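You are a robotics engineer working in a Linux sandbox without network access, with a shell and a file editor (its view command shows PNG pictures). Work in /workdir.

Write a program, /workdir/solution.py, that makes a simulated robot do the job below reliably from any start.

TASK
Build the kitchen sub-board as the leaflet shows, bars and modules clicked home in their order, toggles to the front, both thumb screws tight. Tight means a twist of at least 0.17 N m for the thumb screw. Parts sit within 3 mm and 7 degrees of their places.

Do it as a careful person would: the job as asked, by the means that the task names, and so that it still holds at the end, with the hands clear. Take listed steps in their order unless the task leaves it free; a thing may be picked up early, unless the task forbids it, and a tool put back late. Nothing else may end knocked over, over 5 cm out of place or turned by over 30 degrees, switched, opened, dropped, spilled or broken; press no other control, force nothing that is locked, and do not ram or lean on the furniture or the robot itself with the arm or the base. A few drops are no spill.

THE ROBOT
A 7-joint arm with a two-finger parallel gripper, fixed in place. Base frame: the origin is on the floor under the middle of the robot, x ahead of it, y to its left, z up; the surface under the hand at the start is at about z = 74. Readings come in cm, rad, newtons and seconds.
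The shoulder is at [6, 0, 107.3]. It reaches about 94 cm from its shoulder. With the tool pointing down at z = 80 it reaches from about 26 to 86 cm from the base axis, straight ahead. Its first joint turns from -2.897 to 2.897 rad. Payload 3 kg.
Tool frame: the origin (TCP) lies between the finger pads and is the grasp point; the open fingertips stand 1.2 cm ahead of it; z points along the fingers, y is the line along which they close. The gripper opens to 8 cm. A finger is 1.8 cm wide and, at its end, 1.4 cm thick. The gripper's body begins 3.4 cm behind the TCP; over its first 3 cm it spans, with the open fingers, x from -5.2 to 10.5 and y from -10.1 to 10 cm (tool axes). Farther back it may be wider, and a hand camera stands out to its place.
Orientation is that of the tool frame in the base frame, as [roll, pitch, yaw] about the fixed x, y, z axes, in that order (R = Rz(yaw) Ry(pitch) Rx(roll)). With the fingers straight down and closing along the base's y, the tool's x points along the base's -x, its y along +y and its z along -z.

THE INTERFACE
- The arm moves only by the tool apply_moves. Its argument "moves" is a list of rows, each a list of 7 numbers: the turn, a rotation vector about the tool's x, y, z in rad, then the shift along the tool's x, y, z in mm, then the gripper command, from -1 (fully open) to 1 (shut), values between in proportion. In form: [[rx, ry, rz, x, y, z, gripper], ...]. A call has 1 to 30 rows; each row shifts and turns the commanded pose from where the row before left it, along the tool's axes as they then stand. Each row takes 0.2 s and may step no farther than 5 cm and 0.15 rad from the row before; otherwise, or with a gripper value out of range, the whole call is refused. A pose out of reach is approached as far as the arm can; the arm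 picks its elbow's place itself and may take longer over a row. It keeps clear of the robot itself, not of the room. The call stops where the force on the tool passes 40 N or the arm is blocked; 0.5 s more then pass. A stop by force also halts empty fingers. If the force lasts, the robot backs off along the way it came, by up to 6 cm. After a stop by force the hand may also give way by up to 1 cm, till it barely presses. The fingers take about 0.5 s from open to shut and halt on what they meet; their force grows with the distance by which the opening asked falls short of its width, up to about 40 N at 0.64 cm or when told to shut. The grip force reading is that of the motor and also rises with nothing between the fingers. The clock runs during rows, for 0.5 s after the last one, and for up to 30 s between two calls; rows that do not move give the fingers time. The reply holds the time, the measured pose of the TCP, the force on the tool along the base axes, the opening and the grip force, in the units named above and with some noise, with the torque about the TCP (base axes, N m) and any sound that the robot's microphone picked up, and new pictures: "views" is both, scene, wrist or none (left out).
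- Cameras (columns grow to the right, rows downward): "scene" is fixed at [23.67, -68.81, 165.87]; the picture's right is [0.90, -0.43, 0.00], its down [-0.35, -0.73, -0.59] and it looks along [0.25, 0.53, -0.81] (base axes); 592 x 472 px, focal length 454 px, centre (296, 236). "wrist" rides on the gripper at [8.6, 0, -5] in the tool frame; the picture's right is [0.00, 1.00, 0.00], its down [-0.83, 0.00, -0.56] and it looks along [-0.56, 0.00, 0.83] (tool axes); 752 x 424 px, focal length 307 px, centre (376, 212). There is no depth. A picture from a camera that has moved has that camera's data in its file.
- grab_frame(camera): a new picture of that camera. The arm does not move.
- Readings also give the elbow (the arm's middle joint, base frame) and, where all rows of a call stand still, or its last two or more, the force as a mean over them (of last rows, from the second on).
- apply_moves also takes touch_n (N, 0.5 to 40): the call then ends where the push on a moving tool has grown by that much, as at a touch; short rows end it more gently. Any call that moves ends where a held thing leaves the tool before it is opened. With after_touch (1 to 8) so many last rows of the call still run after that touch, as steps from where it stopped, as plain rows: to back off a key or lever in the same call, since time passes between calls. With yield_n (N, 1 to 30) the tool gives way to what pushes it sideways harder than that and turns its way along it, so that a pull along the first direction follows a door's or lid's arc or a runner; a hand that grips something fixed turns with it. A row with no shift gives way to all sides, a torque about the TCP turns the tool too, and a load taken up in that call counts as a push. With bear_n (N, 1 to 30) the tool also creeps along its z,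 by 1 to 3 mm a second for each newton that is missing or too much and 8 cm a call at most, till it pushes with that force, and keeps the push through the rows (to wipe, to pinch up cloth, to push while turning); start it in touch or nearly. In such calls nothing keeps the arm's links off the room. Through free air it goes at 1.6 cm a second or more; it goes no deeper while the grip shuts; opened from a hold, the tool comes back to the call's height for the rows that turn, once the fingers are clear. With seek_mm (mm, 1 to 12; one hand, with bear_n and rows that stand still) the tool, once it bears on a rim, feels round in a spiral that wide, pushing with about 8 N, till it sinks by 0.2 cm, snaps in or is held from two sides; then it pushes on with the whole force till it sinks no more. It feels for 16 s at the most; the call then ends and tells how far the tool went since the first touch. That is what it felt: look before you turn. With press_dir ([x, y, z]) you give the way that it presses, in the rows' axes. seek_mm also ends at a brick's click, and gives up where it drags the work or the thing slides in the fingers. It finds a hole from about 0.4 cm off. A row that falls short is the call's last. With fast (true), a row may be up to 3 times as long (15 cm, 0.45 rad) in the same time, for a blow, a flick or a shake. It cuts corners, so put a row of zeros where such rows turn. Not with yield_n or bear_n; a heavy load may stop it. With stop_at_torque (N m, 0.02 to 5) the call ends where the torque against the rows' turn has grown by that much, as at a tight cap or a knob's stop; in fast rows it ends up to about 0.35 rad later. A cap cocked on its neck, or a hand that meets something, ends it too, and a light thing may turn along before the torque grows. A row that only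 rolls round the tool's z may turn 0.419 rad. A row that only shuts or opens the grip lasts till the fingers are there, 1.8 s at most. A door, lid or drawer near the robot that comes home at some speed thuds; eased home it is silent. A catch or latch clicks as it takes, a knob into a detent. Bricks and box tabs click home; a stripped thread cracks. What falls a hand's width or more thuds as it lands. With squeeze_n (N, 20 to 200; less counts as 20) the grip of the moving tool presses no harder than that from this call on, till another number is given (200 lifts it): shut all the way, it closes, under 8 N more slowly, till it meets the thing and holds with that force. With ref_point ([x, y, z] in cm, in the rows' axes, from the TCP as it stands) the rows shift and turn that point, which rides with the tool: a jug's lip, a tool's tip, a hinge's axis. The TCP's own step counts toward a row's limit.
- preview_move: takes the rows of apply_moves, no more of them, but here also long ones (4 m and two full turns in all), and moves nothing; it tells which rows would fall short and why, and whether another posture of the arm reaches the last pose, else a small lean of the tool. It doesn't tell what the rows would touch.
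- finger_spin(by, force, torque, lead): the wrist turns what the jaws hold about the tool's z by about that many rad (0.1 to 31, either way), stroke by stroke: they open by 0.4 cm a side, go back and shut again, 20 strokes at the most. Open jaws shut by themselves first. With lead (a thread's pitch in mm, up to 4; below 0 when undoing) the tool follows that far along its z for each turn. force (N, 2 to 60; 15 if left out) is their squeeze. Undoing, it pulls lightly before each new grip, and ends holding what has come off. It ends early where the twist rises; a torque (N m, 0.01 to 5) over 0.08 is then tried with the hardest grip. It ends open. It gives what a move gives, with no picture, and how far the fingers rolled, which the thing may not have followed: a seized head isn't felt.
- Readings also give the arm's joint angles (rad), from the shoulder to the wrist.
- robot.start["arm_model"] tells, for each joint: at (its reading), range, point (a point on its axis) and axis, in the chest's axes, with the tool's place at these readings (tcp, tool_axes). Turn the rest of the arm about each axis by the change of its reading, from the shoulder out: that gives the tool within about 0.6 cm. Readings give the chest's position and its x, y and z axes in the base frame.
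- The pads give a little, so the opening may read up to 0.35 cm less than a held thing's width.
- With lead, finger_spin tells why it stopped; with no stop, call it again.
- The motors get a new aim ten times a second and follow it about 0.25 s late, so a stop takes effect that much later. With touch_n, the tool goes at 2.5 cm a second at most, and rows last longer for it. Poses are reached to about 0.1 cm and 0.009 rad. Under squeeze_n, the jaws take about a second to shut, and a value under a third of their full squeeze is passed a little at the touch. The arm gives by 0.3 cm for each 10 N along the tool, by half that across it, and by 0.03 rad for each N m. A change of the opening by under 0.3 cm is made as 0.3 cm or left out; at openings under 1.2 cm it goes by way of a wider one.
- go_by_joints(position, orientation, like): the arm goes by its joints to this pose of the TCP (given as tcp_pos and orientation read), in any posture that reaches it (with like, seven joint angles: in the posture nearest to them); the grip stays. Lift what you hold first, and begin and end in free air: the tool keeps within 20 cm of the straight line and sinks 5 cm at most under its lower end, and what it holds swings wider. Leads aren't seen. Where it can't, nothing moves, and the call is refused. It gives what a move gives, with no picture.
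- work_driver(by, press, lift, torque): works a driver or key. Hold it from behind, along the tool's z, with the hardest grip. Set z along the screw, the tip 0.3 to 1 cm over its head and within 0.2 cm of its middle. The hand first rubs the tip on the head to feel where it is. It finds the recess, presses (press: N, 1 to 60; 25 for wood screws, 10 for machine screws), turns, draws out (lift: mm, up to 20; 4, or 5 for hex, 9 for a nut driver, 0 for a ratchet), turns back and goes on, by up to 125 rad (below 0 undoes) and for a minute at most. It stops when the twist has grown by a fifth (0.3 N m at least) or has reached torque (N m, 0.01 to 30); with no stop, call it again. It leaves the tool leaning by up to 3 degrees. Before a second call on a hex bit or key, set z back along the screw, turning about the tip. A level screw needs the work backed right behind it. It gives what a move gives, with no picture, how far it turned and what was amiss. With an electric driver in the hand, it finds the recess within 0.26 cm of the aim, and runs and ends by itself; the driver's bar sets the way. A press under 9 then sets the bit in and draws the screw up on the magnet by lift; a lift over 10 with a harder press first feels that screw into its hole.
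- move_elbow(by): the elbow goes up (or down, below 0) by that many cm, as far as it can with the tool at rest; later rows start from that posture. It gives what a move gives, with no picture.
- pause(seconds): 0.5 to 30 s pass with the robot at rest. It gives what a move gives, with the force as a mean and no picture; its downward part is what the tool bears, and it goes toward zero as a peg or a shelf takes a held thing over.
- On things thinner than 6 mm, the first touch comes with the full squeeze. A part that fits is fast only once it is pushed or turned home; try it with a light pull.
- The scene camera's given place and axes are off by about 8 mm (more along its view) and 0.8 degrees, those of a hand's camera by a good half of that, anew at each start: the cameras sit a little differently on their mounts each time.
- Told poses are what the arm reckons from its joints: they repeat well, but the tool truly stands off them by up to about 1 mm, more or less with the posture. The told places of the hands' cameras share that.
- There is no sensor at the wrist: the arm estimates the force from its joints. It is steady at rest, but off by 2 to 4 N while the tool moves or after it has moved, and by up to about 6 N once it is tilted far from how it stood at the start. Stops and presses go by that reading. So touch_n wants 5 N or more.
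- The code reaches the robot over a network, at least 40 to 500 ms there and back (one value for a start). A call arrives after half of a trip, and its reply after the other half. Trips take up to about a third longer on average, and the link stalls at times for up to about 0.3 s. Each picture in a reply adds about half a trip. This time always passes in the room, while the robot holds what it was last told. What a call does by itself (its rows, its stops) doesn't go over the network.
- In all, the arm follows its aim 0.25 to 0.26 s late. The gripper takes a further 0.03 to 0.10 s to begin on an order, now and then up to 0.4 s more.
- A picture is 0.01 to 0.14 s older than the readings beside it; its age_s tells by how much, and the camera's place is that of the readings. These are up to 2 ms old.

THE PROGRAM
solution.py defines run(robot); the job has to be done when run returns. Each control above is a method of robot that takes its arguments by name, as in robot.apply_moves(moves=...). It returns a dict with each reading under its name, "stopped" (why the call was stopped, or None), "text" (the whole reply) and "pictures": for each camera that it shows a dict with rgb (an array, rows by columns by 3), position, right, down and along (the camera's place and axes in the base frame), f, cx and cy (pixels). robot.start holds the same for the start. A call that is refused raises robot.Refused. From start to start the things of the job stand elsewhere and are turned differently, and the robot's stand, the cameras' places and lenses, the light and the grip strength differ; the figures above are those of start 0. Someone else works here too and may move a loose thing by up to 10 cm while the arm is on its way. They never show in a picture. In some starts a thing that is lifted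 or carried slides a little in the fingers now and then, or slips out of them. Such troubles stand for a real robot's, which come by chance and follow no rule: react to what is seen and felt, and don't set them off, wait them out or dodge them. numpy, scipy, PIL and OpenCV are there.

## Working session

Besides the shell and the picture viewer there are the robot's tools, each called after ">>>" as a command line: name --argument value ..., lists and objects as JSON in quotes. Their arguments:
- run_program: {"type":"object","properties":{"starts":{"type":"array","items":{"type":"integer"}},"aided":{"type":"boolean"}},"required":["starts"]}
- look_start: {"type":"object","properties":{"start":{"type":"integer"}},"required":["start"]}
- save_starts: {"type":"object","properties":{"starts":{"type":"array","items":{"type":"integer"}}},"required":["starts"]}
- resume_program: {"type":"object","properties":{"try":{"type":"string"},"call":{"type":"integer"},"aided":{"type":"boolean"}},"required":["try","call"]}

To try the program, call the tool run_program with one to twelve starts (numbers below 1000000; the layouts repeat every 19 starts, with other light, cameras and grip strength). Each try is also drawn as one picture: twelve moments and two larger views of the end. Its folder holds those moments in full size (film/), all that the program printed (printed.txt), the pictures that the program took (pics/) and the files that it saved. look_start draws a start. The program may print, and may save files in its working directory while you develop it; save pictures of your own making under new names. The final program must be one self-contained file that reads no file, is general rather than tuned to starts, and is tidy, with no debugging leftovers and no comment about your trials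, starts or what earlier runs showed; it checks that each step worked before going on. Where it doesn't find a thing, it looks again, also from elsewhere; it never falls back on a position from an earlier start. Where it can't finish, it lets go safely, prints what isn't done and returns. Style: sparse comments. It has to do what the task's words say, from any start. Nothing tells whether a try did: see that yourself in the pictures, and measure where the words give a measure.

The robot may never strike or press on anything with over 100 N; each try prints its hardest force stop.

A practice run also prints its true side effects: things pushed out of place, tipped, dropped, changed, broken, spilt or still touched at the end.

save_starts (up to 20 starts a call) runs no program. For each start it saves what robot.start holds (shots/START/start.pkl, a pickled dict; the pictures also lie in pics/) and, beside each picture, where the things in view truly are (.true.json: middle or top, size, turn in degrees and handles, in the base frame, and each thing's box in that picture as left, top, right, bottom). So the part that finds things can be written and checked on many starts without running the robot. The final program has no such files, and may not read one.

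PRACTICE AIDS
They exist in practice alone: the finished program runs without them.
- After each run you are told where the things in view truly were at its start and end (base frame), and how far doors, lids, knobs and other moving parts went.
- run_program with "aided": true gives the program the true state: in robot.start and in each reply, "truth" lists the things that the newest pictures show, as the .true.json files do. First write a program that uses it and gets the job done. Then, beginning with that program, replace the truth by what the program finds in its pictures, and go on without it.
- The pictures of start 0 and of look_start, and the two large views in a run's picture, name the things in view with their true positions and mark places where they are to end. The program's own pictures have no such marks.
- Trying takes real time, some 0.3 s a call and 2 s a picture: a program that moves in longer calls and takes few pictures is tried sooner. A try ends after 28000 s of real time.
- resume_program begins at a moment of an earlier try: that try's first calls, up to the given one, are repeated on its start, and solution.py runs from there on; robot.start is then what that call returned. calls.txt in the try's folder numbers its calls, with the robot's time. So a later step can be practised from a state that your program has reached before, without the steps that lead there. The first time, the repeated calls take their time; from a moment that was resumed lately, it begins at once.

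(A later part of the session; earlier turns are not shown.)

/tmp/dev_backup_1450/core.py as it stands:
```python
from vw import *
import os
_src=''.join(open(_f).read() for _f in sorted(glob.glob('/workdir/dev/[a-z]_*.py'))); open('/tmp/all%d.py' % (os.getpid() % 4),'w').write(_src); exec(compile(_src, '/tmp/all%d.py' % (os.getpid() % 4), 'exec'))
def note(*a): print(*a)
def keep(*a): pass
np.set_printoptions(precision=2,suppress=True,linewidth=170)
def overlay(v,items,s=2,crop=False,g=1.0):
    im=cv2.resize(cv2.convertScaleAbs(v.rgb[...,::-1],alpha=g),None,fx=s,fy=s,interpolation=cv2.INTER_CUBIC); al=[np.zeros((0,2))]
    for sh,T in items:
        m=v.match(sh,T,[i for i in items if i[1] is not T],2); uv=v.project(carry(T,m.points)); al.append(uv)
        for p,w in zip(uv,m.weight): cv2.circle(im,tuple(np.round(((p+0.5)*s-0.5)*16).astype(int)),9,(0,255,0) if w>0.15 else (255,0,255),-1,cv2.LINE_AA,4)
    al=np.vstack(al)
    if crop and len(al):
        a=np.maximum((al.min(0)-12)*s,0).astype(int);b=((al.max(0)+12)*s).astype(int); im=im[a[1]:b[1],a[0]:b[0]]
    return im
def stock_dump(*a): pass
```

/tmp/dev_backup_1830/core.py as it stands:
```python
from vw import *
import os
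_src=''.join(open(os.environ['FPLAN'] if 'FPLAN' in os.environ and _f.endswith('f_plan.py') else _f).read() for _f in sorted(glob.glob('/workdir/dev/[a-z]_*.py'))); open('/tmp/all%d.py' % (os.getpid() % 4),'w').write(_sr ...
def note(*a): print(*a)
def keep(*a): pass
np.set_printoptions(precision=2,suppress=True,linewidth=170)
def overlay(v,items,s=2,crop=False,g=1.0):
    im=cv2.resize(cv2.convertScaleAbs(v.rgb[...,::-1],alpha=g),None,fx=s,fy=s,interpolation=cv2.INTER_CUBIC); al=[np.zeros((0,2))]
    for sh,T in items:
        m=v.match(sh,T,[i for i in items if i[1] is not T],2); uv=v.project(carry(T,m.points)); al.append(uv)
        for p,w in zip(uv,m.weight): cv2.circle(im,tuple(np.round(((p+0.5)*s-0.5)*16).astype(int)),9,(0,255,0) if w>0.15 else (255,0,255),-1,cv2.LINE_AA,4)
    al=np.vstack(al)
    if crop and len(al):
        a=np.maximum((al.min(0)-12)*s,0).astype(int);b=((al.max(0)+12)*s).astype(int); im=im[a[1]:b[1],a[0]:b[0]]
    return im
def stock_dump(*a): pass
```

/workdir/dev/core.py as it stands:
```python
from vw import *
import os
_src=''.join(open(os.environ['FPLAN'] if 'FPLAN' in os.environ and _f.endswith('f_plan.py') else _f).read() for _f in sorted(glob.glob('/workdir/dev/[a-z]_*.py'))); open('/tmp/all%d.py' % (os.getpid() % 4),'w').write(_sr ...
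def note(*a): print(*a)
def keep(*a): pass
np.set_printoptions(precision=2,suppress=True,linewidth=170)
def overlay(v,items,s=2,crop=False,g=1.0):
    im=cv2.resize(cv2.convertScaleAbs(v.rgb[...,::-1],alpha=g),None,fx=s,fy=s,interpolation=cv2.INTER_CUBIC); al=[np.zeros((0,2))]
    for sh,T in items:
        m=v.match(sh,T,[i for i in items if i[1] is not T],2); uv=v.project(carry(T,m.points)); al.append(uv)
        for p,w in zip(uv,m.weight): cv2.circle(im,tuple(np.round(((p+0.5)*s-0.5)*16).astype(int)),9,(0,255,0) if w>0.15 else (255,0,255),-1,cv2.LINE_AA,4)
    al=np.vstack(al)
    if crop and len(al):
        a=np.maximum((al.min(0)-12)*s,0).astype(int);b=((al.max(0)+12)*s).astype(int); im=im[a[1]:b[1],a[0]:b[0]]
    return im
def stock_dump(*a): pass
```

View /workdir/runs/042_start71/film.png

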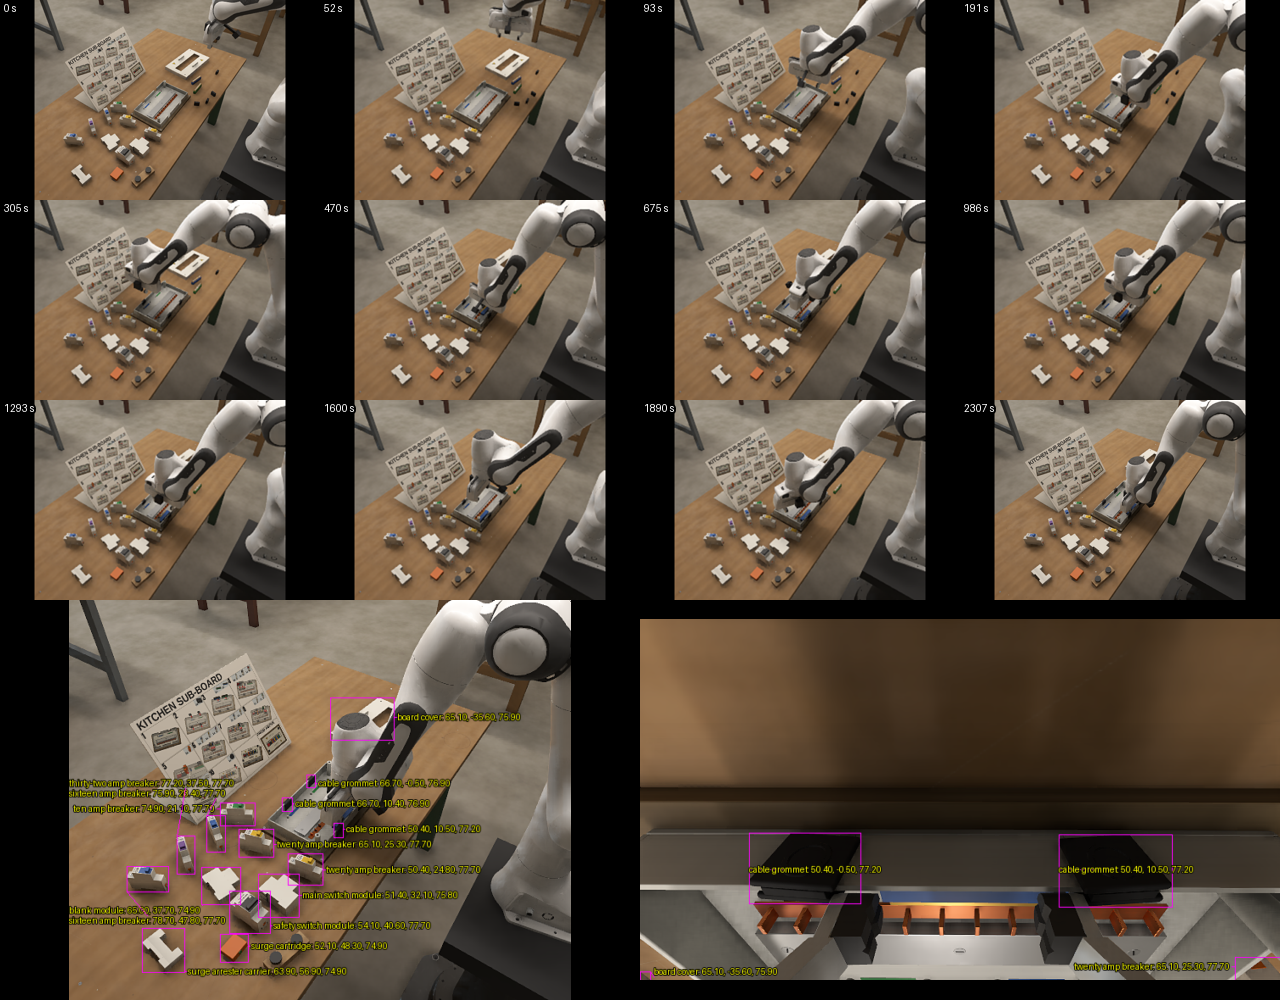

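```bash
cd /workdir/dev; cat b_parts.py; ls ../runs/042_start71/film ../runs/042_start71/pics | head -40
```

```text
# ---------------------------------------------------------------- the parts
# Each part's frame: origin under its middle, x along the rail, y to the back, z up.

def both(make):
    return [item for s in (-1, 1) for item in make(s)]


def module_shape(w, colour, socket):
    boxes = both(lambda s: [(-w, w, 1.79 * s, 4.09 * s, 0, 0.5, WHITE)])
    marks = [(-0.4, 0.4, -4.13, -4.09, 0.95, 1.85, ORANGE)]
    if socket:
        boxes += [(-w, w, -4.09, 4.09, 0.5, 3.02, WHITE)]
        boxes += both(lambda s: [(-w, w, 2.28 * s, 4.09 * s, 3.02, 4.39, WHITE)])
    else:
        boxes += [(-w, w, -4.09, 4.09, 0.5, 4.39, WHITE), (-w, w, -2.24, 2.24, 4.39, 6.59, WHITE)]
    if colour is not None:
        boxes += [(0.34 - w, w - 0.34, -1.67, -0.93, 6.59, 7.37, colour)]
        marks += [(0.12 - w, w - 0.12, -2.09, 0.7, 6.59, 6.61, colour)]
    return Shape(boxes, marks=marks)


PEGS = [(-5.5, 5.84), (5.19, 5.84)]
HOLES = (-2.8, 2.8)
POSTS = [(-12.0, -6.2), (12.0, 6.2)]
NOTCHES = [(-5.5, -8.15), (5.5, -8.15), (-5.5, 8.15), (5.5, 8.15)]
FLOOR, RAIL_SEAT, WALL_TOP, FIN_TOP = 1.6, 1.82, 4.18, 2.8


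def case_shape():
    boxes = [(-15, 15, -9.75, 9.75, 0, 1.12, OTHER), (-13.5, 13.5, -8.3, 8.3, 1.12, FLOOR, WHITE),
             (-11.13, 11.13, -1.7, 1.7, 2.22, 2.32, WHITE), (-10.8, 10.8, -3.6, -2.41, FLOOR, 1.75, ORANGE)]
    boxes += both(lambda s: [(13.2 * s, 13.5 * s, -8.3, 8.3, FLOOR, WALL_TOP, WHITE),
                             (-13.5, 13.5, 8 * s, 8.3 * s, FLOOR, 2.08, WHITE)])
    boxes += both(lambda s: [(a, b, 8 * s, 8.3 * s, 2.08, WALL_TOP, WHITE)
                             for a, b in ((-13.5, -6.635), (-4.365, 4.365), (6.635, 13.5))])
    boxes += [(x - 0.085, x + 0.085, -3.4, -2.6, 1.75, FIN_TOP - 0.02, ORANGE) for x in np.arange(-9.9, 10, 1.8)]
    rounds = [(x, y, 0.68, FLOOR, 6.38, WHITE) for x, y in POSTS] + [(x, y, 0.24, 6.38, 6.39, BLACK) for x, y in POSTS]
    rounds += both(lambda s: [(x + 2.8 * s, y, 0.25, FLOOR, FLOOR + 0.75, WHITE) for x, y in PEGS])
    marks = [(x - 2, x + 2, y - 0.4, y + 0.4, FLOOR, FLOOR + 0.01, colour)
             for (x, y), colour in zip(PEGS, (BLUE, GREEN))]
    return Shape(boxes, rounds, marks)


def cover_shape():
    boxes = both(lambda s: [(-13.5, 13.5, 2.32 * s, 8.3 * s, 2.42, 2.48, WHITE),
                            (10.85 * s, 13.5 * s, -2.32, 2.32, 2.42, 2.48, WHITE),
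                            (-13.5, 13.5, 8 * s, 8.3 * s, 0, 2.42, WHITE),
                            (13.2 * s, 13.5 * s, -8, 8, 0, 2.42, WHITE),
                            (-2.96, 2.96, 5.13 * s, 5.85 * s, 2.48, 3.85, WHITE)])
    return Shape(boxes, [(x, y, 0.29, 2.48, 2.49, BLACK) for x, y in POSTS])


class Kind:
    """A type of part. `ups` are its own directions that may point up when it rests. `same` are turns that
    leave it as it was, `alike` a half turn that only its marks give away. `pinches` are boxes that the
    fingers may take along an axis; `perch` is its height in a holder."""

    def __init__(self, name, shape, count=1, ups=(Z,), same=(), alike=None, pinches=(), perch=None):
        self.name, self.shape, self.count, self.pinches, self.perch = name, shape, count, pinches, perch
        self.ups = [unit(up) for up in ups]
        self.same = [np.eye(4)] + [turned(np.eye(4), turn, shape.middle) for turn in same]
        self.alike = None if alike is None else turned(np.eye(4), alike * np.pi, shape.middle)

    def resting(self, up):
        """Its pose on the plane z = 0 with that side up and its middle over the origin."""
        R = upright(up)
        middle = R @ self.shape.middle
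        return pose((-middle[0], -middle[1], -self.shape.lowest(pose(R=R))), R)

    def rests(self):
        return ([pose(Z * self.perch)] if self.perch else []) + [self.resting(up) for up in self.ups]


class Thing:
    """Something in the room; `merit` tells how well the pictures showed it when it was found."""

    def __init__(self, kind, T, merit=0.0):
        self.kind, self.shape, self.T, self.merit = kind, kind.shape, T, min(merit, 0.6)
        self.fitted = False
        self.facing_known = kind.alike is None

    @property
    def middle(self):
        return carry(self.T, self.shape.middle)

    @property
    def body(self):
        return self.shape, self.T


def module(name, units, colour=None, count=1, socket=False):
    w = 0.9 * units - 0.03
    if socket:
        pinches = both(lambda s: [(-w, w, 2.28 * s, 4.09 * s, 3.02, 4.39, 1)])
        pinches += [(-w, w, -4.09, 4.09, 0.5, 3.02, axis) for axis in (0, 2)]
    else:
        pinches = [(-w, w, -2.24, 2.24, 4.39, 6.59, 1)] + [(-w, w, -2.24, 2.24, 0.5, 6.59, axis) for axis in (0, 2)]
    plain = colour is None
    return Kind(name, module_shape(w, colour, socket), count, (Z, X, -X, Y, -Y) + (-Z,) * plain,
                alike=Z if plain else None, pinches=pinches)


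def bar(name, colour):
    brass = (-3.79, 3.79, -0.41, 0.41, 1.79, 2.36)
    foot = (-3.99, 3.99, -0.69, 0.69, 0, 1.79)
    shape = Shape([foot + (colour,), brass + (YELLOW,)], marks=[brass[:4] + (2.36, 2.37, METAL)])
    pinches = [foot + (1,), brass + (1,), brass[:4] + (0, 2.36, 2)]
    return Kind(name, shape, 1, (Z, Y, X, -Z), HALF_TURN, pinches=pinches)


def whole(x, y, z, axes):
    return [(-x, x, -y, y, 0, z, axis) for axis in axes]


HALF_TURN = [Z * np.pi]
CASE = Kind('case', case_shape())
LEAFLET = Kind('leaflet', Shape([(-21, 21, -14.85, 14.85, 0, 0.15, WHITE)]), ups=[(0, 0.866, 0.5)])
LEGEND = Kind('picture of the finished row', Shape(
    [(0.55 * k - 3.3, 0.55 * k - 2.75, -0.47, 0.47, 0, 0.15, colour) for k, colour in enumerate(
        (RED, RED, BLACK, BLACK, ORANGE, PURPLE, YELLOW, BLUE, YELLOW, BLUE, GREEN))]), ups=LEAFLET.ups)
BLOCK = Kind('screw block', Shape([(-4.85, 4.85, -1.6, 1.6, 0, 1.98, WOOD)],
                                  [(x, 0, 0.26, 1.98, 1.99, BLACK) for x in HOLES]), same=HALF_TURN)
COVER = Kind('cover', cover_shape(), same=HALF_TURN,
             pinches=[(-2.96, 2.96, -5.85, -5.13, 2.48, 3.85, 1)])
GROMMET = Kind('grommet', Shape(both(lambda s: [(-1.43, 1.43, 0.2 * s, 0.49 * s, 0, 2.47, BLACK)])
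                                + [(-1.09, 1.09, -0.2, 0.2, 0.38, 2.47, BLACK)]),
               4, (Z, Y, X, -Z), HALF_TURN, pinches=whole(1.43, 0.49, 2.47, (1, 0, 2)))
NEUTRAL, EARTH = bar('neutral bar', BLUE), bar('earth bar', GREEN)
MAIN, SAFETY = module('main switch', 2, RED), module('safety switch', 2, BLACK)
CARRIER, BLANK = module('surge carrier', 1, socket=True), module('blank module', 1)
C32, C20 = module('32 A breaker', 1, PURPLE), module('20 A breaker', 1, YELLOW, 2)
C16, C10 = module('16 A breaker', 1, BLUE, 2), module('10 A breaker', 1, GREEN)
CARTRIDGE = Kind('surge cartridge', Shape([(-0.84, 0.84, -2.24, 2.24, 0, 3.57, ORANGE)],
                                          marks=[(-0.5, 0.5, -0.4, 0.4, 3.57, 3.59, GREEN)]),
                 1, (Z, X, Y, -Z), HALF_TURN, Y, whole(0.84, 2.24, 3.57, (1, 0, 2)))
SCREW = Kind('thumb screw', Shape(rounds=[(0, 0, 1.22, 1.6, 2.6, BLACK), (0, 0, 0.55, 1.2, 1.6, BLACK),
                                          (0, 0, 0.2, 0, 1.2, WHITE)]),
             2, (Z, -Z, (1.6, 0, 1.02), X), [Z * k * np.pi / 6 for k in range(1, 12)],
             pinches=[(-0.3, 0.3, -1.22, 1.22, 1.6, 2.6, 1), (-0.1, 0.1, -0.2, 0.2, 0, 1.2, 1)], perch=0.8)
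LOOSE = [COVER, MAIN, C32, C20, C16, C10, SAFETY, CARTRIDGE, NEUTRAL, EARTH, BLANK, CARRIER, GROMMET, SCREW]

# How a part goes in: the height at which it enters its guides, the height that shows it is in them, how far it keeps
# off its neighbour till then, the push (N) while it is held, the most that the hand may lean, whether it clicks,
# and where the fingertips can press it home.
Fit = collections.namedtuple('Fit', 'entry inside aside force lean clicks spot')
FITS = {
    GROMMET: Fit(2.54, 1.0, 0, 15, 0.1, False, (0, 0, 2.47)),
    **dict.fromkeys((NEUTRAL, EARTH), Fit(0.75, 0.4, 0, 8, 0.1, True, (0, 0, 2.37))),
    **dict.fromkeys((MAIN, SAFETY, C32, C20, C16, C10, BLANK), Fit(0.98, 0.35, 0.4, 28, 0.1, True, (0.3, 0.9, 6.6))),
    CARRIER: Fit(0.98, 0.35, 0.4, 28, 0.1, True, (0.35, 0, 3.02)),
    CARTRIDGE: Fit(1.37, 0.9, 0.4, 28, 0.1, True, (0.35, 0, 3.57)),
    COVER: Fit(1.85, 0.6, 0, 8, 0.6, False, (0, 3.6, 2.48)),
    SCREW: Fit(1.2, 0.68, 0, 6, 0.63, False, None)}


class Step:
    """A place in the case's frame, with the thing that fills it and how the work on it has gone."""

    def __init__(self, kind, place):
        self.kind, self.place, self.thing = kind, place, None
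        self.felt_home, self.presses, self.moves = False, 0, 0

    @property
    def done(self):
        return self.thing is not None and self.thing.fitted


def leaflet_steps():
    """What goes where, in the leaflet's order."""
    steps = [(GROMMET, pose((x, y, 1.64))) for x, y in NOTCHES]
    steps += [(kind, pose((x, y, FLOOR))) for kind, (x, y) in zip((NEUTRAL, EARTH), PEGS)]
    left = -10.8
    for kind in (MAIN, SAFETY, CARRIER, C32, C20, C16, C20, C16, C10, BLANK):
        half = kind.shape.high[0] + 0.03
        steps.append((kind, pose((left + half, 0, RAIL_SEAT))))
        if kind is CARRIER:
            steps.append((CARTRIDGE, pose((left + half, 0, RAIL_SEAT + 3.02))))
        left += 2 * half
    steps += [(COVER, pose((0, 0, WALL_TOP)))] + [(SCREW, pose((x, y, 5.46))) for x, y in POSTS]
    return [Step(*step) for step in steps]
../runs/042_start71/film:
00_0s.png
01_52s.png
02_93s.png
03_191s.png
04_305s.png
05_470s.png
06_675s.png
07_986s.png
08_1293s.png
09_1600s.png
10_1890s.png
11_2307s.png

../runs/042_start71/pics:
000_scene.json
000_scene.png
000_wrist.json
000_wrist.png
003_wrist.json
003_wrist.png
006_wrist.json
006_wrist.png
008_wrist.json
008_wrist.png
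011_wrist.json
011_wrist.png
013_wrist.json
013_wrist.png
016_wrist.json
016_wrist.png
019_wrist.json
019_wrist.png
022_wrist.json
022_wrist.png
024_wrist.json
024_wrist.png
027_wrist.json
027_wrist.png
030_wrist.json
```

```bash
cd /workdir/runs; awk '$1>=190 && $1<=345' 042_start9/log.txt | sed -E 's/ +/ /g; s/\[ /[/g; s/ \]/]/g' | cut -c1-190
```

```text
191 width 0.94 25.60 off [0.3 -0.5 0.25] [-0.09 0.11 -0.2]
195 in hand 0.43 0.43 [-0.39 -0.03 -0.11] [0. -0.4 -0.01]
198 in hand 0.50 0.50 [-0.38 0. -0.2] [-0. -0.46 -0.01]
198 case 0.68 [-0.23 -0.13 0.17]
202 over [0.26 -0.26 28.82] F [-1.27 -1.13 -0.6] 
203 touch [-0.16 -0.59 24.92] F [-2.55 -0.99 -0.4] 8: the force on the tool changed by as much a
204 seek [0.39 -0.51 3.72] F [-1.27 -0.42 0.2] 2: it sank and bears again, or is held from t
205 press [0.61 0.66 3.52] F [-1.91 -7.86 15.] 
209 short [-0.01 0.06 0.51] [-0. 0. -0.01] [0.88 0.82 -0.24 1.42 0.21 0.92 1.36] [0.59] False
213 tip 15 [0.14 1.3 4.09] [-8.3 -5.5 15.9]
215 TROUBLE the grommet is upside down [61.62 46.87 85.4] t=572
218 short [0.02 -0.04 0.6] [-0. 0. 0.] [0.9 0.62 -0.18 1.49 0.12 1.04 1.13] [0.89] False
228 == grommet aside [1.17 0. -0.9] 0.98 [30.02] [61.61 46.73 77.38] t=600
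231 relook 0.63/0.30 [0.74 -0.58 -0.] 0.64
234 second 0.55 [-0.21 0.32 0.29] 0.37
235 width 0.90 21.60 off [0.45 0.22 -0.36] [0.33 0.01 0.34]
239 TROUBLE it slipped out of the fingers [3.97 71.07 87.46] t=636
251 add grommet 0.63 [8.68 71.23 75.23] [0. 0. 1.]
251 == grommet final [0. 0. 2.3] 0.98 [0.] [8.68 71.23 75.23] t=668
254 relook 0.69/0.60 [0.95 0.16 -0.] 0.22
257 second 0.64 [0. -0.08 0.07] 0.01
258 width 0.94 26.10 off [0.62 0.44 0.5] [-0.03 0.11 -0.01]
262 in hand 0.47 0.47 [-0.16 0.05 -0.16] [-0.03 0.48 0.02]
265 in hand 0.55 0.55 [-0.2 0.07 -0.09] [-0.05 0.23 0.02]
265 case 0.72 [0.06 -0.16 -0.05]
269 over [-0.08 -0.11 29.22] F [-1.49 -1.2 -0.] 
270 touch [-0.41 -0.03 24.81] F [-0.85 -1.84 2.1] 8: the force on the tool changed by as much a
271 seek [-9.64 2.29 24.62] F [1.41 -7.08 9.8] 
273 in hand 0.53 0.53 [-0.16 -0.14 -0.15] [0.03 0.48 -0.02]
273 case 0.67 [-0. -0.05 0.09]
278 over [-0.17 0.08 28.83] F [-1.63 -0.78 -0.1] 
279 touch [0.11 0.22 24.13] F [-1.34 -1.2 2.7] 8: the force on the tool changed by as much a
280 seek [-0.08 -0.11 23.64] F [-2.05 -1.06 1.] 2: it sank and bears again, or is held from t
282 in hand 0.52 0.52 [-0.22 -0.11 -0.22] [0.02 0.05 -0.01]
282 case 0.73 [0.16 -0.08 -0.36]
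283 over [0.01 0.06 29.79] F [-1.13 -0.28 -0.2] 
284 touch [0.22 -0.01 24.19] F [-1.27 -1.55 1.3] 8: the force on the tool changed by as much a
285 seek [-0.35 0.03 22.92] F [-1.84 -0.99 0.5] 2: it sank and bears again, or is held from t
286 TROUBLE the grommet does not go in [61.6 46.6 81.14] t=762
290 in hand 0.38 0.38 [0.35 -0.08 0.03] [-0.02 0.82 -0.]
293 down [0.13 0.42 2.17] [-2.1 -0.1 1.4] True [4.44 66.07 74.] [0. 0. 1.]
306 == grommet final [0. 0. 2.3] 0.98 [0.] [4.44 66.07 75.23] t=818
308 relook 0.68/0.60 [0.31 -1.63 -0.] 0.18
311 second 0.62 [-0.04 0.36 -0.12] 0.21
312 width 0.92 26.20 off [0.2 0.47 1.3] [0.09 -0.11 -0.09]
316 in hand 0.39 0.53 [-0.61 -0.02 6.85] [-0.01 -10.31 0.04]
319 in hand 0.57 0.57 [-0.02 -0.01 -0.1] [-0. -0.88 0.03]
319 case 0.71 [-0.35 0.37 -0.16]
321 over [-0.21 0.08 29.01] F [-0.71 -1.27 -0.] 
322 touch [0.14 0.29 16.21] F [-0.35 -1.06 1.] 13: the force on the tool changed by as much 
323 seek [1.77 -7.01 -5.69] F [-1.49 -1.06 -0.4] 2: it sank and bears again, or is held from t
324 press [1.82 -6.73 -5.89] F [-3.33 -9.84 16.1] 
328 short [-0.03 0.02 0.56] [-0. -0. -0.] [0.95 0.84 -0.34 1.42 0.32 0.94 1.32] [0.59] False
332 tip 15 [0.31 1.39 -0.42] [-6.4 -2.1 15.7]
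335 after 0.25 [0.29 -0.52 -0.05] home True
335 == neutral bar final [2.68 0. 3.14] 0.82 [0.04] [53.41 21.71 75.24] t=896
336 short [0.09 -0.09 0.56] [-0. -0. -0.] [0.95 0.31 -0.44 2.34 0.26 0.53 1.24] [0.65] False
338 relook 0.51/0.45 [-0.04 -0.06 0.] 0.07
341 second 0.55 [-0.1 0.09 0.22] 0.04
342 width 0.83 13.00 off [0.64 -0.15 -0.4] [0.24 0.38 -0.03]
```

```bash
cd /workdir/runs; awk '$1>=560' 042_start73/log.txt | sed -E 's/ +/ /g; s/\[ /[/g; s/ \]/]/g' | cut -c1-190; grep -n 'after\|^[0-9]* == grommet' 042_start73/log.txt | head -20 | cut -c1-150
```

```text
565 anyhow earth bar [0.82 0.62 0.33 0.3] [0, 4]
565 add earth bar 0.82 [43.68 30.47 76.26] [0.01 1. 0.02]
565 == earth bar rough [0.01 0.81 2.87] 7.65 [0.] [43.68 30.47 76.26] t=1585
567 relook 0.86/0.60 [0.09 0.17 0.] 0.09
571 second 0.82 [-0.18 -0.2 0.54] 0.06
578 width 7.54 25.60 off [-0.26 -0.3 -0.3] [0.09 0.11 0.19]
581 heard thud
581 TROUBLE it slipped out of the fingers [66.9 9.94 86.41] t=1637
593 add earth bar 0.64 [62.08 14.19 75.18] [0. -0. 1.]
593 == earth bar final [-2.68 0. 3.14] 0.82 [0.] [62.08 14.19 75.18] t=1664
595 relook 0.65/0.60 [-0.14 0.33 0.] 0.18
598 second 0.60 [-0.15 -0.38 0.62] 0.22
599 width 0.80 25.50 off [0.34 0.46 -0.63] [0.02 -0.29 -0.38]
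603 in hand 0.60 0.60 [0.18 -0.11 -0.15] [0.02 -0.07 -0.]
606 in hand 0.60 0.60 [0.05 -0.04 -0.16] [0.02 0. 0.01]
606 case 0.52 [-0.16 0.37 0.31]
606 over [0.18 -0.08 11.69] F [0. -0.42 -0.4] 
607 touch [-0.04 0.71 1.74] F [0.07 -1.63 6.3] 
613 heard snap
613 tip 27 [-0.15 -0.69 0.7] [-9.9 -5.8 27.4]
616 after 0.57 [-0.15 0.33 0.99] home True
617 real 1028s cpu 333s 655 MB
5:41 == grommet final [0.   0.   1.66] 0.98 [0.04] [57.92 21.04 75.25] t=107
15:61   after 0.76 [-0.33  0.07 -0.42] home True
16:61 == grommet final [0.   0.   1.66] 0.98 [0.04] [64.63 43.24 75.25] t=181
27:87   after 0.75 [ 0.75  0.16 -0.41] home True
28:87 == grommet final [0.   0.   1.66] 0.98 [0.04] [62.55  4.25 75.25] t=239
39:113   after 0.65 [-0.39 -0.09 -0.01] home True
40:113 == grommet aside [0.93 0.   2.94] 0.98 [29.99] [39.49 23.45 75.46] t=296
47:132 == grommet final [0.   0.   1.66] 0.98 [0.] [65.24  4.76 75.23] t=342
57:153   after 0.69 [0.01 0.57 1.36] home True
130:395   after 0.42 [-0.48  0.43  1.06] home True
196:616   after 0.57 [-0.15  0.33  0.99] home True
```

```bash
cd /workdir/dev; cat sv.py; ls ../runs/042_start9/v0[23]*.pkl | xargs -n1 basename | tr '\n' ' '
```

```text
from core import *
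KINDS = {k.name: k for k in LOOSE + [BLOCK, CASE, LEAFLET]}
def loadv(f):
    d = pickle.load(open(f, 'rb'))
    v = View(dict(rgb=d['rgb'], right=X, down=Y, along=Z, position=0 * X, f=d['f'], cx=376, cy=212), d['mount'], d['tool']); v.opening = d['opening']; v.hide_fingers(0.15)
    return v, [(KINDS[n].shape, T) for n, T in d['items']]
if __name__ == '__main__':
    # usage: run pattern[,pattern] [half-size px] [scale] [raw]
    fs = sorted(f for p in sys.argv[2].split(',') for f in glob.glob('/workdir/runs/%s*/v*%s*.pkl' % (sys.argv[1], p))); ims = []
    h = int(sys.argv[3]) if len(sys.argv) > 3 else 110; s = float(sys.argv[4]) if len(sys.argv) > 4 else 2
    for f in fs[:12]:
        v, items = loadv(f); im = overlay(v, [] if len(sys.argv) > 5 else items, s)
        u = np.clip(v.project(carry(items[0][1], items[0][0].middle)), (h, min(h, 212)), (752 - h, 424 - min(h, 212)))
        ims.append(lab(im[int((u[1] - min(h, 212)) * s):int((u[1] + min(h, 212)) * s), int((u[0] - h) * s):int((u[0] + h) * s)], os.path.basename(f)[1:-4] if len(fs) < 2 else f.split('/')[-2][4:] + ' ' + os.path.basename(f)[1:-4]))
    sheet(ims, min(len(ims), max(1, int(1400 / (2 * h * s)))))
v0234_grasp.pkl v0257_grasp.pkl v0262_hand.pkl v0265_hand.pkl v0273_hand.pkl v0282_hand.pkl v0290_hand.pkl v0311_grasp.pkl v0316_hand.pkl v0319_hand.pkl v0335_after.pkl v0341_grasp.pkl v0367_grasp.pkl 
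```

```bash
cd /workdir/dev; cat a_geom.py c_view.py
```

```text
"""Builds the kitchen sub-board. Lengths are in cm; poses are 4 x 4 matrices in the base frame."""
import collections
import contextlib
import functools
import heapq
import itertools

import cv2
import numpy as np
from scipy import ndimage
from scipy.spatial import KDTree
from scipy.spatial.transform import Rotation

TABLE = 74.0
X, Y, Z = np.eye(3)
WOOD, WHITE, BLACK, RED, ORANGE, YELLOW, GREEN, BLUE, PURPLE, METAL, OTHER = range(11)


class Trouble(Exception):
    """A step did not work."""


# ---------------------------------------------------------------- geometry

def unit(v):
    return np.asarray(v, float) / np.linalg.norm(v)


def rot(vector):
    return Rotation.from_rotvec(vector).as_matrix()


def rotvec(R):
    return Rotation.from_matrix(R).as_rotvec()


def pose(p=(0, 0, 0), R=None):
    T = np.eye(4)
    T[:3, 3] = p
    if R is not None:
        T[:3, :3] = R
    return T


def flat(x, y, z, yaw=0.0):
    return pose((x, y, z), rot(Z * yaw))


def inv(T):
    return pose(-T[:3, :3].T @ T[:3, 3], T[:3, :3].T)


def squared(T):
    """The pose without the rounding errors that products heap up."""
    return pose(T[:3, 3], rot(rotvec(T[:3, :3])))


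def upright(up):
    """The least turn that makes this direction point up."""
    axis = np.cross(up, Z)
    return rot((unit(axis) if np.linalg.norm(axis) > 1e-6 else X) * np.arccos(np.clip(up[2], -1, 1)))


def carry(T, points):
    return np.asarray(points) @ T[:3, :3].T + T[:3, 3]


def shifted(T, by):
    return pose(T[:3, 3] + by, T[:3, :3])


def turned(T, vector, about):
    return pose(about) @ pose(R=rot(vector)) @ pose(-np.asarray(about)) @ T


def angle_between(A, B):
    return np.arccos(np.clip((np.trace(A[:3, :3].T @ B[:3, :3]) - 1) / 2, -1, 1))


def heading(v):
    return np.arctan2(v[1], v[0])


def wrap(a):
    return (a + np.pi) % (2 * np.pi) - np.pi


CORNERS = np.array(list(itertools.product((0, 1), repeat=3)), float)


class Shape:
    """Boxes (x0, x1, y0, y1, z0, z1, colour), upright rounds (x, y, r, z0, z1, colour) and painted marks."""

    def __init__(self, boxes=(), rounds=(), marks=()):
        cubes = list(boxes) + [(x - r, x + r, y - r, y + r, a, b, c) for x, y, r, a, b, c in rounds] + list(marks)
        table = np.array(cubes, float)
        spans = np.sort(table[:, :6].reshape(-1, 3, 2), axis=2)
        self.lo, self.hi = spans[..., 0], spans[..., 1]
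        self.colour = table[:, 6].astype(int)
        self.solids = len(boxes) + len(rounds)
        self.round = np.zeros(len(table), bool)
        self.round[len(boxes):self.solids] = True
        self.low, self.high = self.lo[:self.solids].min(0), self.hi[:self.solids].max(0)
        self.middle = (self.low + self.high) / 2
        self.radius = np.linalg.norm(self.high - self.low) / 2
        self.corners = self.low + CORNERS * (self.high - self.low)
        self._edges = None

    def lowest(self, T):
        half, up = (self.hi - self.lo)[:self.solids] / 2, np.abs(T[2, :3])
        drop = np.where(self.round[:self.solids], half[:, 0] * np.hypot(*up[:2]) + half[:, 2] * up[2], half @ up)
        return (carry(T, self.lo[:self.solids] + half)[:, 2] - drop).min()

    def colour_at(self, points):
        found = np.full(len(points), -1)
        for lo, hi, colour, is_round in zip(self.lo, self.hi, self.colour, self.round):
            inside = ((points > lo) & (points < hi)).all(1)
            if is_round:
                inside &= np.linalg.norm(points[:, :2] - (lo + hi)[:2] / 2, axis=1) < (hi[0] - lo[0]) / 2
            found[inside] = colour
        return found

    def cast(self, origin, rays):
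        """Depth and colour of the first surface on each ray."""
        rays = np.where(np.abs(rays) < 1e-9, 1e-9, rays)
        slope = np.ascontiguousarray((1 / rays).T)
        depth, colour = np.full(len(rays), np.inf), np.full(len(rays), -1)
        for lo, hi, paint, is_round in zip(self.lo - origin, self.hi - origin, self.colour, self.round):
            a, b = lo[:, None] * slope, hi[:, None] * slope
            near, far = np.minimum(a, b), np.maximum(a, b)
            if is_round:
                centre, square = (lo + hi)[:2] / 2, (rays[:, :2] ** 2).sum(1)
                mid = rays[:, :2] @ centre / square
                half = mid ** 2 - (centre @ centre - (hi[0] - lo[0]) ** 2 / 4) / square
                half = np.sign(half) * np.sqrt(np.abs(half))
                near[:2], far[:2] = mid - half, mid + half
            near, far = near.max(0), far.min(0)
            hit = (near < far) & (near > 0) & (near < depth)
            depth[hit], colour[hit] = near[hit], paint
        return depth, colour

    def edges(self, eye):
        """Points on the outer edges, and on the outlines of rounds as seen from `eye`, with their directions."""
        step = np.clip(self.radius / 25, 0.12, 0.4)
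        if self._edges is None:
            self._edges = self.trace_edges(step)
        points, along = self._edges
        for lo, hi in zip(self.lo[self.round], self.hi[self.round]):
            centre, r = (lo + hi)[:2] / 2, (hi - lo)[0] / 2
            aside = np.arccos(r / max(r, np.linalg.norm(eye[:2] - centre)))
            outline = [(*(centre + r * np.array([np.cos(a), np.sin(a)])), z)
                       for z in np.arange(lo[2] + 0.1, hi[2], step)
                       for a in heading(eye[:2] - centre) + np.array([-aside, aside])]
            if outline:
                points, along = np.vstack([points, outline]), np.vstack([along, np.tile(Z, (len(outline), 1))])
        return points, along

    def trace_edges(self, step):
        owner, share, along, side = [], [], [], []
        for k, size in enumerate(self.hi - self.lo):
            if self.round[k]:
                turn = np.linspace(0, 2 * np.pi, max(12, int(np.pi * size[0] / step)), endpoint=False)
                radial = np.c_[np.cos(turn), np.sin(turn), 0 * turn]
                lines = [((radial + (1, 1, 2 * level)) / 2, np.cross(Z, radial), radial) for level in (0, 1)]
            else:
                lines = []
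                for axis in np.flatnonzero(size > 0.25):
                    n = max(2, int(size[axis] / step))
                    for corner in CORNERS[CORNERS[:, axis] == 0]:
                        u = corner + np.eye(3)[axis] * ((np.arange(n) + 0.5) / n)[:, None]
                        lines.append((u, np.tile(np.eye(3)[axis], (n, 1)), np.tile(np.eye(3)[axis - 1], (n, 1))))
            for u, direction, across in lines:
                owner += [k] * len(u)
                share.append(u), along.append(direction), side.append(across)
        owner, share, along, side = np.array(owner), np.vstack(share), np.vstack(along), np.vstack(side)
        points = self.lo[owner] + share * (self.hi - self.lo)[owner]
        third = np.cross(along, side)
        around = np.array([self.colour_at(points + 0.004 * (a * side + b * third))
                           for a, b in itertools.product((-1, 1), repeat=2)])
        filled = (around >= 0).sum(0)
        two_colours = np.where(around < 0, 99, around).min(0) != around.max(0)
        painted = owner >= self.solids
        keep = np.flatnonzero(np.where(painted, filled == 1, (filled % 2 == 1) | ((filled == 2) & two_colours)))
        keep = keep[np.unique(np.round(points[keep] / step * 1.5), axis=0, return_index=True)[1]]
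        return points[keep], along[keep]


# ---------------------------------------------------------------- pictures

# Colour, then mean and spread of red over blue, green excess and brightness (logs, from the table's own).
SHADES = np.array([
    (WOOD, 0.00, 0.000, 0.00, 0.06, 0.020, 0.25), (WOOD, 0.10, 0.020, -0.60, 0.10, 0.030, 0.40),
    (WHITE, -0.53, -0.040, 0.50, 0.06, 0.020, 0.25), (WHITE, -0.42, -0.035, 0.05, 0.09, 0.020, 0.28),
    (BLACK, -0.56, -0.055, -0.85, 0.07, 0.025, 0.25), (BLACK, -0.35, -0.060, -1.50, 0.22, 0.040, 0.38),
    (ORANGE, 0.58, -0.050, -0.35, 0.22, 0.045, 0.45), (ORANGE, 1.15, 0.130, -0.35, 0.30, 0.100, 0.40),
    (YELLOW, 0.42, 0.240, 0.15, 0.20, 0.080, 0.35), (YELLOW, 1.20, 0.620, 0.15, 0.35, 0.150, 0.40),
    (GREEN, -0.72, 0.580, 0.00, 0.15, 0.170, 0.35), (GREEN, -0.30, 0.530, -0.75, 0.16, 0.130, 0.35),
    (BLUE, -1.42, -0.100, -0.30, 0.24, 0.040, 0.35), (BLUE, -1.10, -0.140, -1.00, 0.18, 0.040, 0.30),
    (RED, 0.55, -0.600, -0.85, 0.28, 0.130, 0.35), (PURPLE, -0.80, -0.520, -0.55, 0.10, 0.140, 0.40)])


def tones(rgb):
    logs = np.log(cv2.GaussianBlur(rgb.astype(np.float32), (0, 0), 0.7) + 4)
    r, g, b = np.moveaxis(logs, 2, 0)
    tone = np.dstack([r - b, g - (r + b) / 2, g])
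    some = tone[::3, ::3].reshape(-1, 3)
    wooden = (some[:, 0] > 0.45) & (some[:, 0] < 1.0) & (np.abs(some[:, 1] - 0.055) < 0.07) & (some[:, 2] > 4)
    if wooden.sum() < 300:
        return tone - np.float32((0.63, 0.055, 4.8))
    return tone - np.median(some[wooden], axis=0)


def colour_odds(rgb):
    """How likely each pixel shows each colour, in 255ths."""
    tone = tones(rgb)
    odds = np.zeros((OTHER + 1,) + rgb.shape[:2], np.float32)
    for shade in SHADES.astype(np.float32):
        distance = (((tone - shade[1:4]) / shade[4:]) ** 2).sum(2)
        odds[int(shade[0])] += (1 + distance / 6) ** -4.5 / shade[4:].prod()
    odds /= odds.sum(0)
    odds[METAL] = odds[[WHITE, YELLOW, ORANGE]].sum(0)
    return np.round(255 * odds).astype(np.uint8)


def sample(image, uv, outside=0.0):
    shape = uv.shape[:-1]
    uv = uv.reshape(-1, 2).astype(np.float32)
    grid = np.resize(uv, (len(uv) // 1024 + 1, 1024, 2)) if len(uv) else np.zeros((1, 1024, 2), np.float32)
    values = cv2.remap(image, grid, None, cv2.INTER_LINEAR, borderValue=(outside,) * 4)
    return values.reshape((-1,) + image.shape[2:])[:len(uv)].reshape(shape + image.shape[2:])


class View:
    """A picture with its camera; `mount` is the camera's true pose in its told frame."""

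    def __init__(self, picture, mount, tool=None):
        self.rgb = np.asarray(picture['rgb'])
        self.image = cv2.GaussianBlur(self.rgb.astype(np.float32) / 255, (0, 0), 0.6)
        self.odds = colour_odds(self.rgb)
        axes = np.array([picture['right'], picture['down'], picture['along']], float).T
        self.told = squared(pose(picture['position'], axes)) if tool is None else tool @ CAMERA
        self.mount, self.tool = mount, tool
        self.f, self.centre = picture['f'], np.array([picture['cx'], picture['cy']]) - 0.5
        self.clear = np.pad(np.ones(np.array(self.rgb.shape[:2]) - 4, np.float32), 2)
        self.opening = None

    def hide_fingers(self, margin):
        self.clear[2:-2, 2:-2], fingers = 1, finger_shape(self.opening)
        for lo, hi in zip(fingers.lo - margin, fingers.hi + margin):
            uv = self.project(lo + CORNERS * (hi - lo), CAMERA @ self.mount)
            cv2.fillConvexPoly(self.clear, cv2.convexHull(np.round(uv).astype(np.int32)), 0)

    @property
    def camera(self):
        return self.told @ self.mount

    def pixels(self, local):
        return local[..., :2] / np.maximum(local[..., 2:], 0.5) * self.f + self.centre

    def project(self, points, camera=None):
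        return self.pixels(carry(inv(self.camera if camera is None else camera), points))

    def rays(self, uv):
        return np.c_[(uv - self.centre) / self.f, np.ones(len(uv))] @ self.camera[:3, :3].T

    def cast(self, scene, uv):
        """Depth, colour and number in `scene` of what each pixel should show."""
        rays, origin = self.rays(uv), self.camera[:3, 3]
        depth = np.where(rays[:, 2] < -1e-3, (TABLE - origin[2]) / np.minimum(rays[:, 2], -1e-3), np.inf)
        colour, owner = np.full(len(uv), WOOD), np.full(len(uv), -1)
        for k, (shape, T) in enumerate(scene):
            box = self.project(carry(T, shape.corners))
            near = np.flatnonzero(((uv > box.min(0) - 1) & (uv < box.max(0) + 1)).all(1))
            if len(near):
                reach, paint = shape.cast(carry(inv(T), origin), rays[near] @ T[:3, :3])
                front = reach < depth[near]
                near = near[front]
                depth[near], colour[near], owner[near] = reach[front], paint[front], k
        return depth, colour, owner

    def match(self, shape, T, others, reach):
        """Pairs the visible edge points of a shape with edges found within `reach` pixels of them."""
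        camera = self.camera
        points, along = shape.edges(carry(inv(T), camera[:3, 3]))
        world = carry(T, points)
        uv = self.project(world)
        ids = np.flatnonzero(sample(self.clear, uv) > 0.99)
        scene = [(shape, T)] + list(others)
        depth = (world[ids] - camera[:3, 3]) @ camera[:3, 2]
        ids = ids[(self.cast(scene, uv[ids])[0] > depth - 0.06) & (depth > 2)]
        tangent = self.project(world[ids] + 0.1 * along[ids] @ T[:3, :3].T) - uv[ids]
        length = np.linalg.norm(tangent, axis=1)
        long_enough = length > 0.03 * self.f / np.linalg.norm(world[ids] - camera[:3, 3], axis=1)
        ids, tangent = ids[long_enough], (tangent / np.maximum(length, 1e-9)[:, None])[long_enough]
        uv, normal = uv[ids], tangent[:, ::-1] * (1, -1)
        steps = np.arange(-np.ceil(reach) - 2, np.ceil(reach) + 2.1, 0.5)
        line = uv[:, None] + steps[:, None] * normal[:, None]
        profile = sum(sample(self.image, line + k * tangent[:, None]) for k in (-1, 0, 1)) / 3
        slope = np.linalg.norm(profile[:, 5:-3] - profile[:, 3:-5], axis=2)
        slope /= profile.mean((1, 2))[:, None] + 0.1
        peak = np.zeros(slope.shape, bool)
        peak[:, 1:-1] = (slope[:, 1:-1] >= slope[:, :-2]) & (slope[:, 1:-1] > slope[:, 2:])
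        clear = sample(self.clear, line)
        peak &= (clear[:, 8:] > 0.99) & (clear[:, :-8] > 0.99)
        before, after = (self.cast(scene, uv + k * normal)[1] for k in (-1.2, 1.2))
        agree = np.ones(slope.shape)
        for colour in np.unique(np.r_[before, after]):
            if colour != OTHER:
                odds = 0.1 + 0.9 / 255 * sample(self.odds[colour], line)
                agree[before == colour] *= odds[before == colour, :-8]
                agree[after == colour] *= odds[after == colour, 8:]
        steps = steps[4:-4]
        merit = peak * slope / (slope + 0.15) * np.sqrt(agree) * np.exp(-(steps / reach) ** 2)
        best = np.clip(merit.argmax(1), 1, len(steps) - 2)
        rows = np.arange(len(ids))
        a, b, c = (slope[rows, best + k] for k in (-1, 0, 1))
        offset = steps[best] + 0.25 * (a - c) / np.minimum(a - 2 * b + c, -1e-6)
        weight = peak[rows, best] * b / (b + 0.15) * np.sqrt(agree[rows, best]) * (b > 0.03)
        weight *= np.where(before == after, 0.6, 1.0)
        offset = np.clip(offset, -reach - 1, reach + 1)
        return Match(self, points[ids], uv + offset[:, None] * normal, normal, weight)


class Match:
    def __init__(self, view, points, found, normal, weight):
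        self.view, self.points, self.found, self.normal, self.weight = view, points, found, normal, weight

    def misses(self, T, camera=None):
        return ((self.view.project(carry(T, self.points), camera) - self.found) * self.normal).sum(1)


def robust_fit(misses, weight, spread, scale, start=None):
    """Steps that bring `misses` to zero; outliers count little and `spread` is each step's likely size."""
    spread = np.asarray(spread, float)
    x = np.zeros(len(spread)) if start is None else np.array(start, float)
    at = misses(x)
    jacobian = np.array([(misses(x + 1e-4 * d) - at) / 1e-4 for d in np.eye(len(x))]).T
    step = np.zeros(len(x))
    for _ in range(8):
        trust = weight / (1 + ((at + jacobian @ step) / scale) ** 2) ** 2 / scale ** 2 / 4
        normal = jacobian.T @ (jacobian * trust[:, None]) + np.diag(spread ** -2)
        step = np.linalg.solve(normal, -jacobian.T @ (trust * at) - x / spread ** 2)
    return x + step
```

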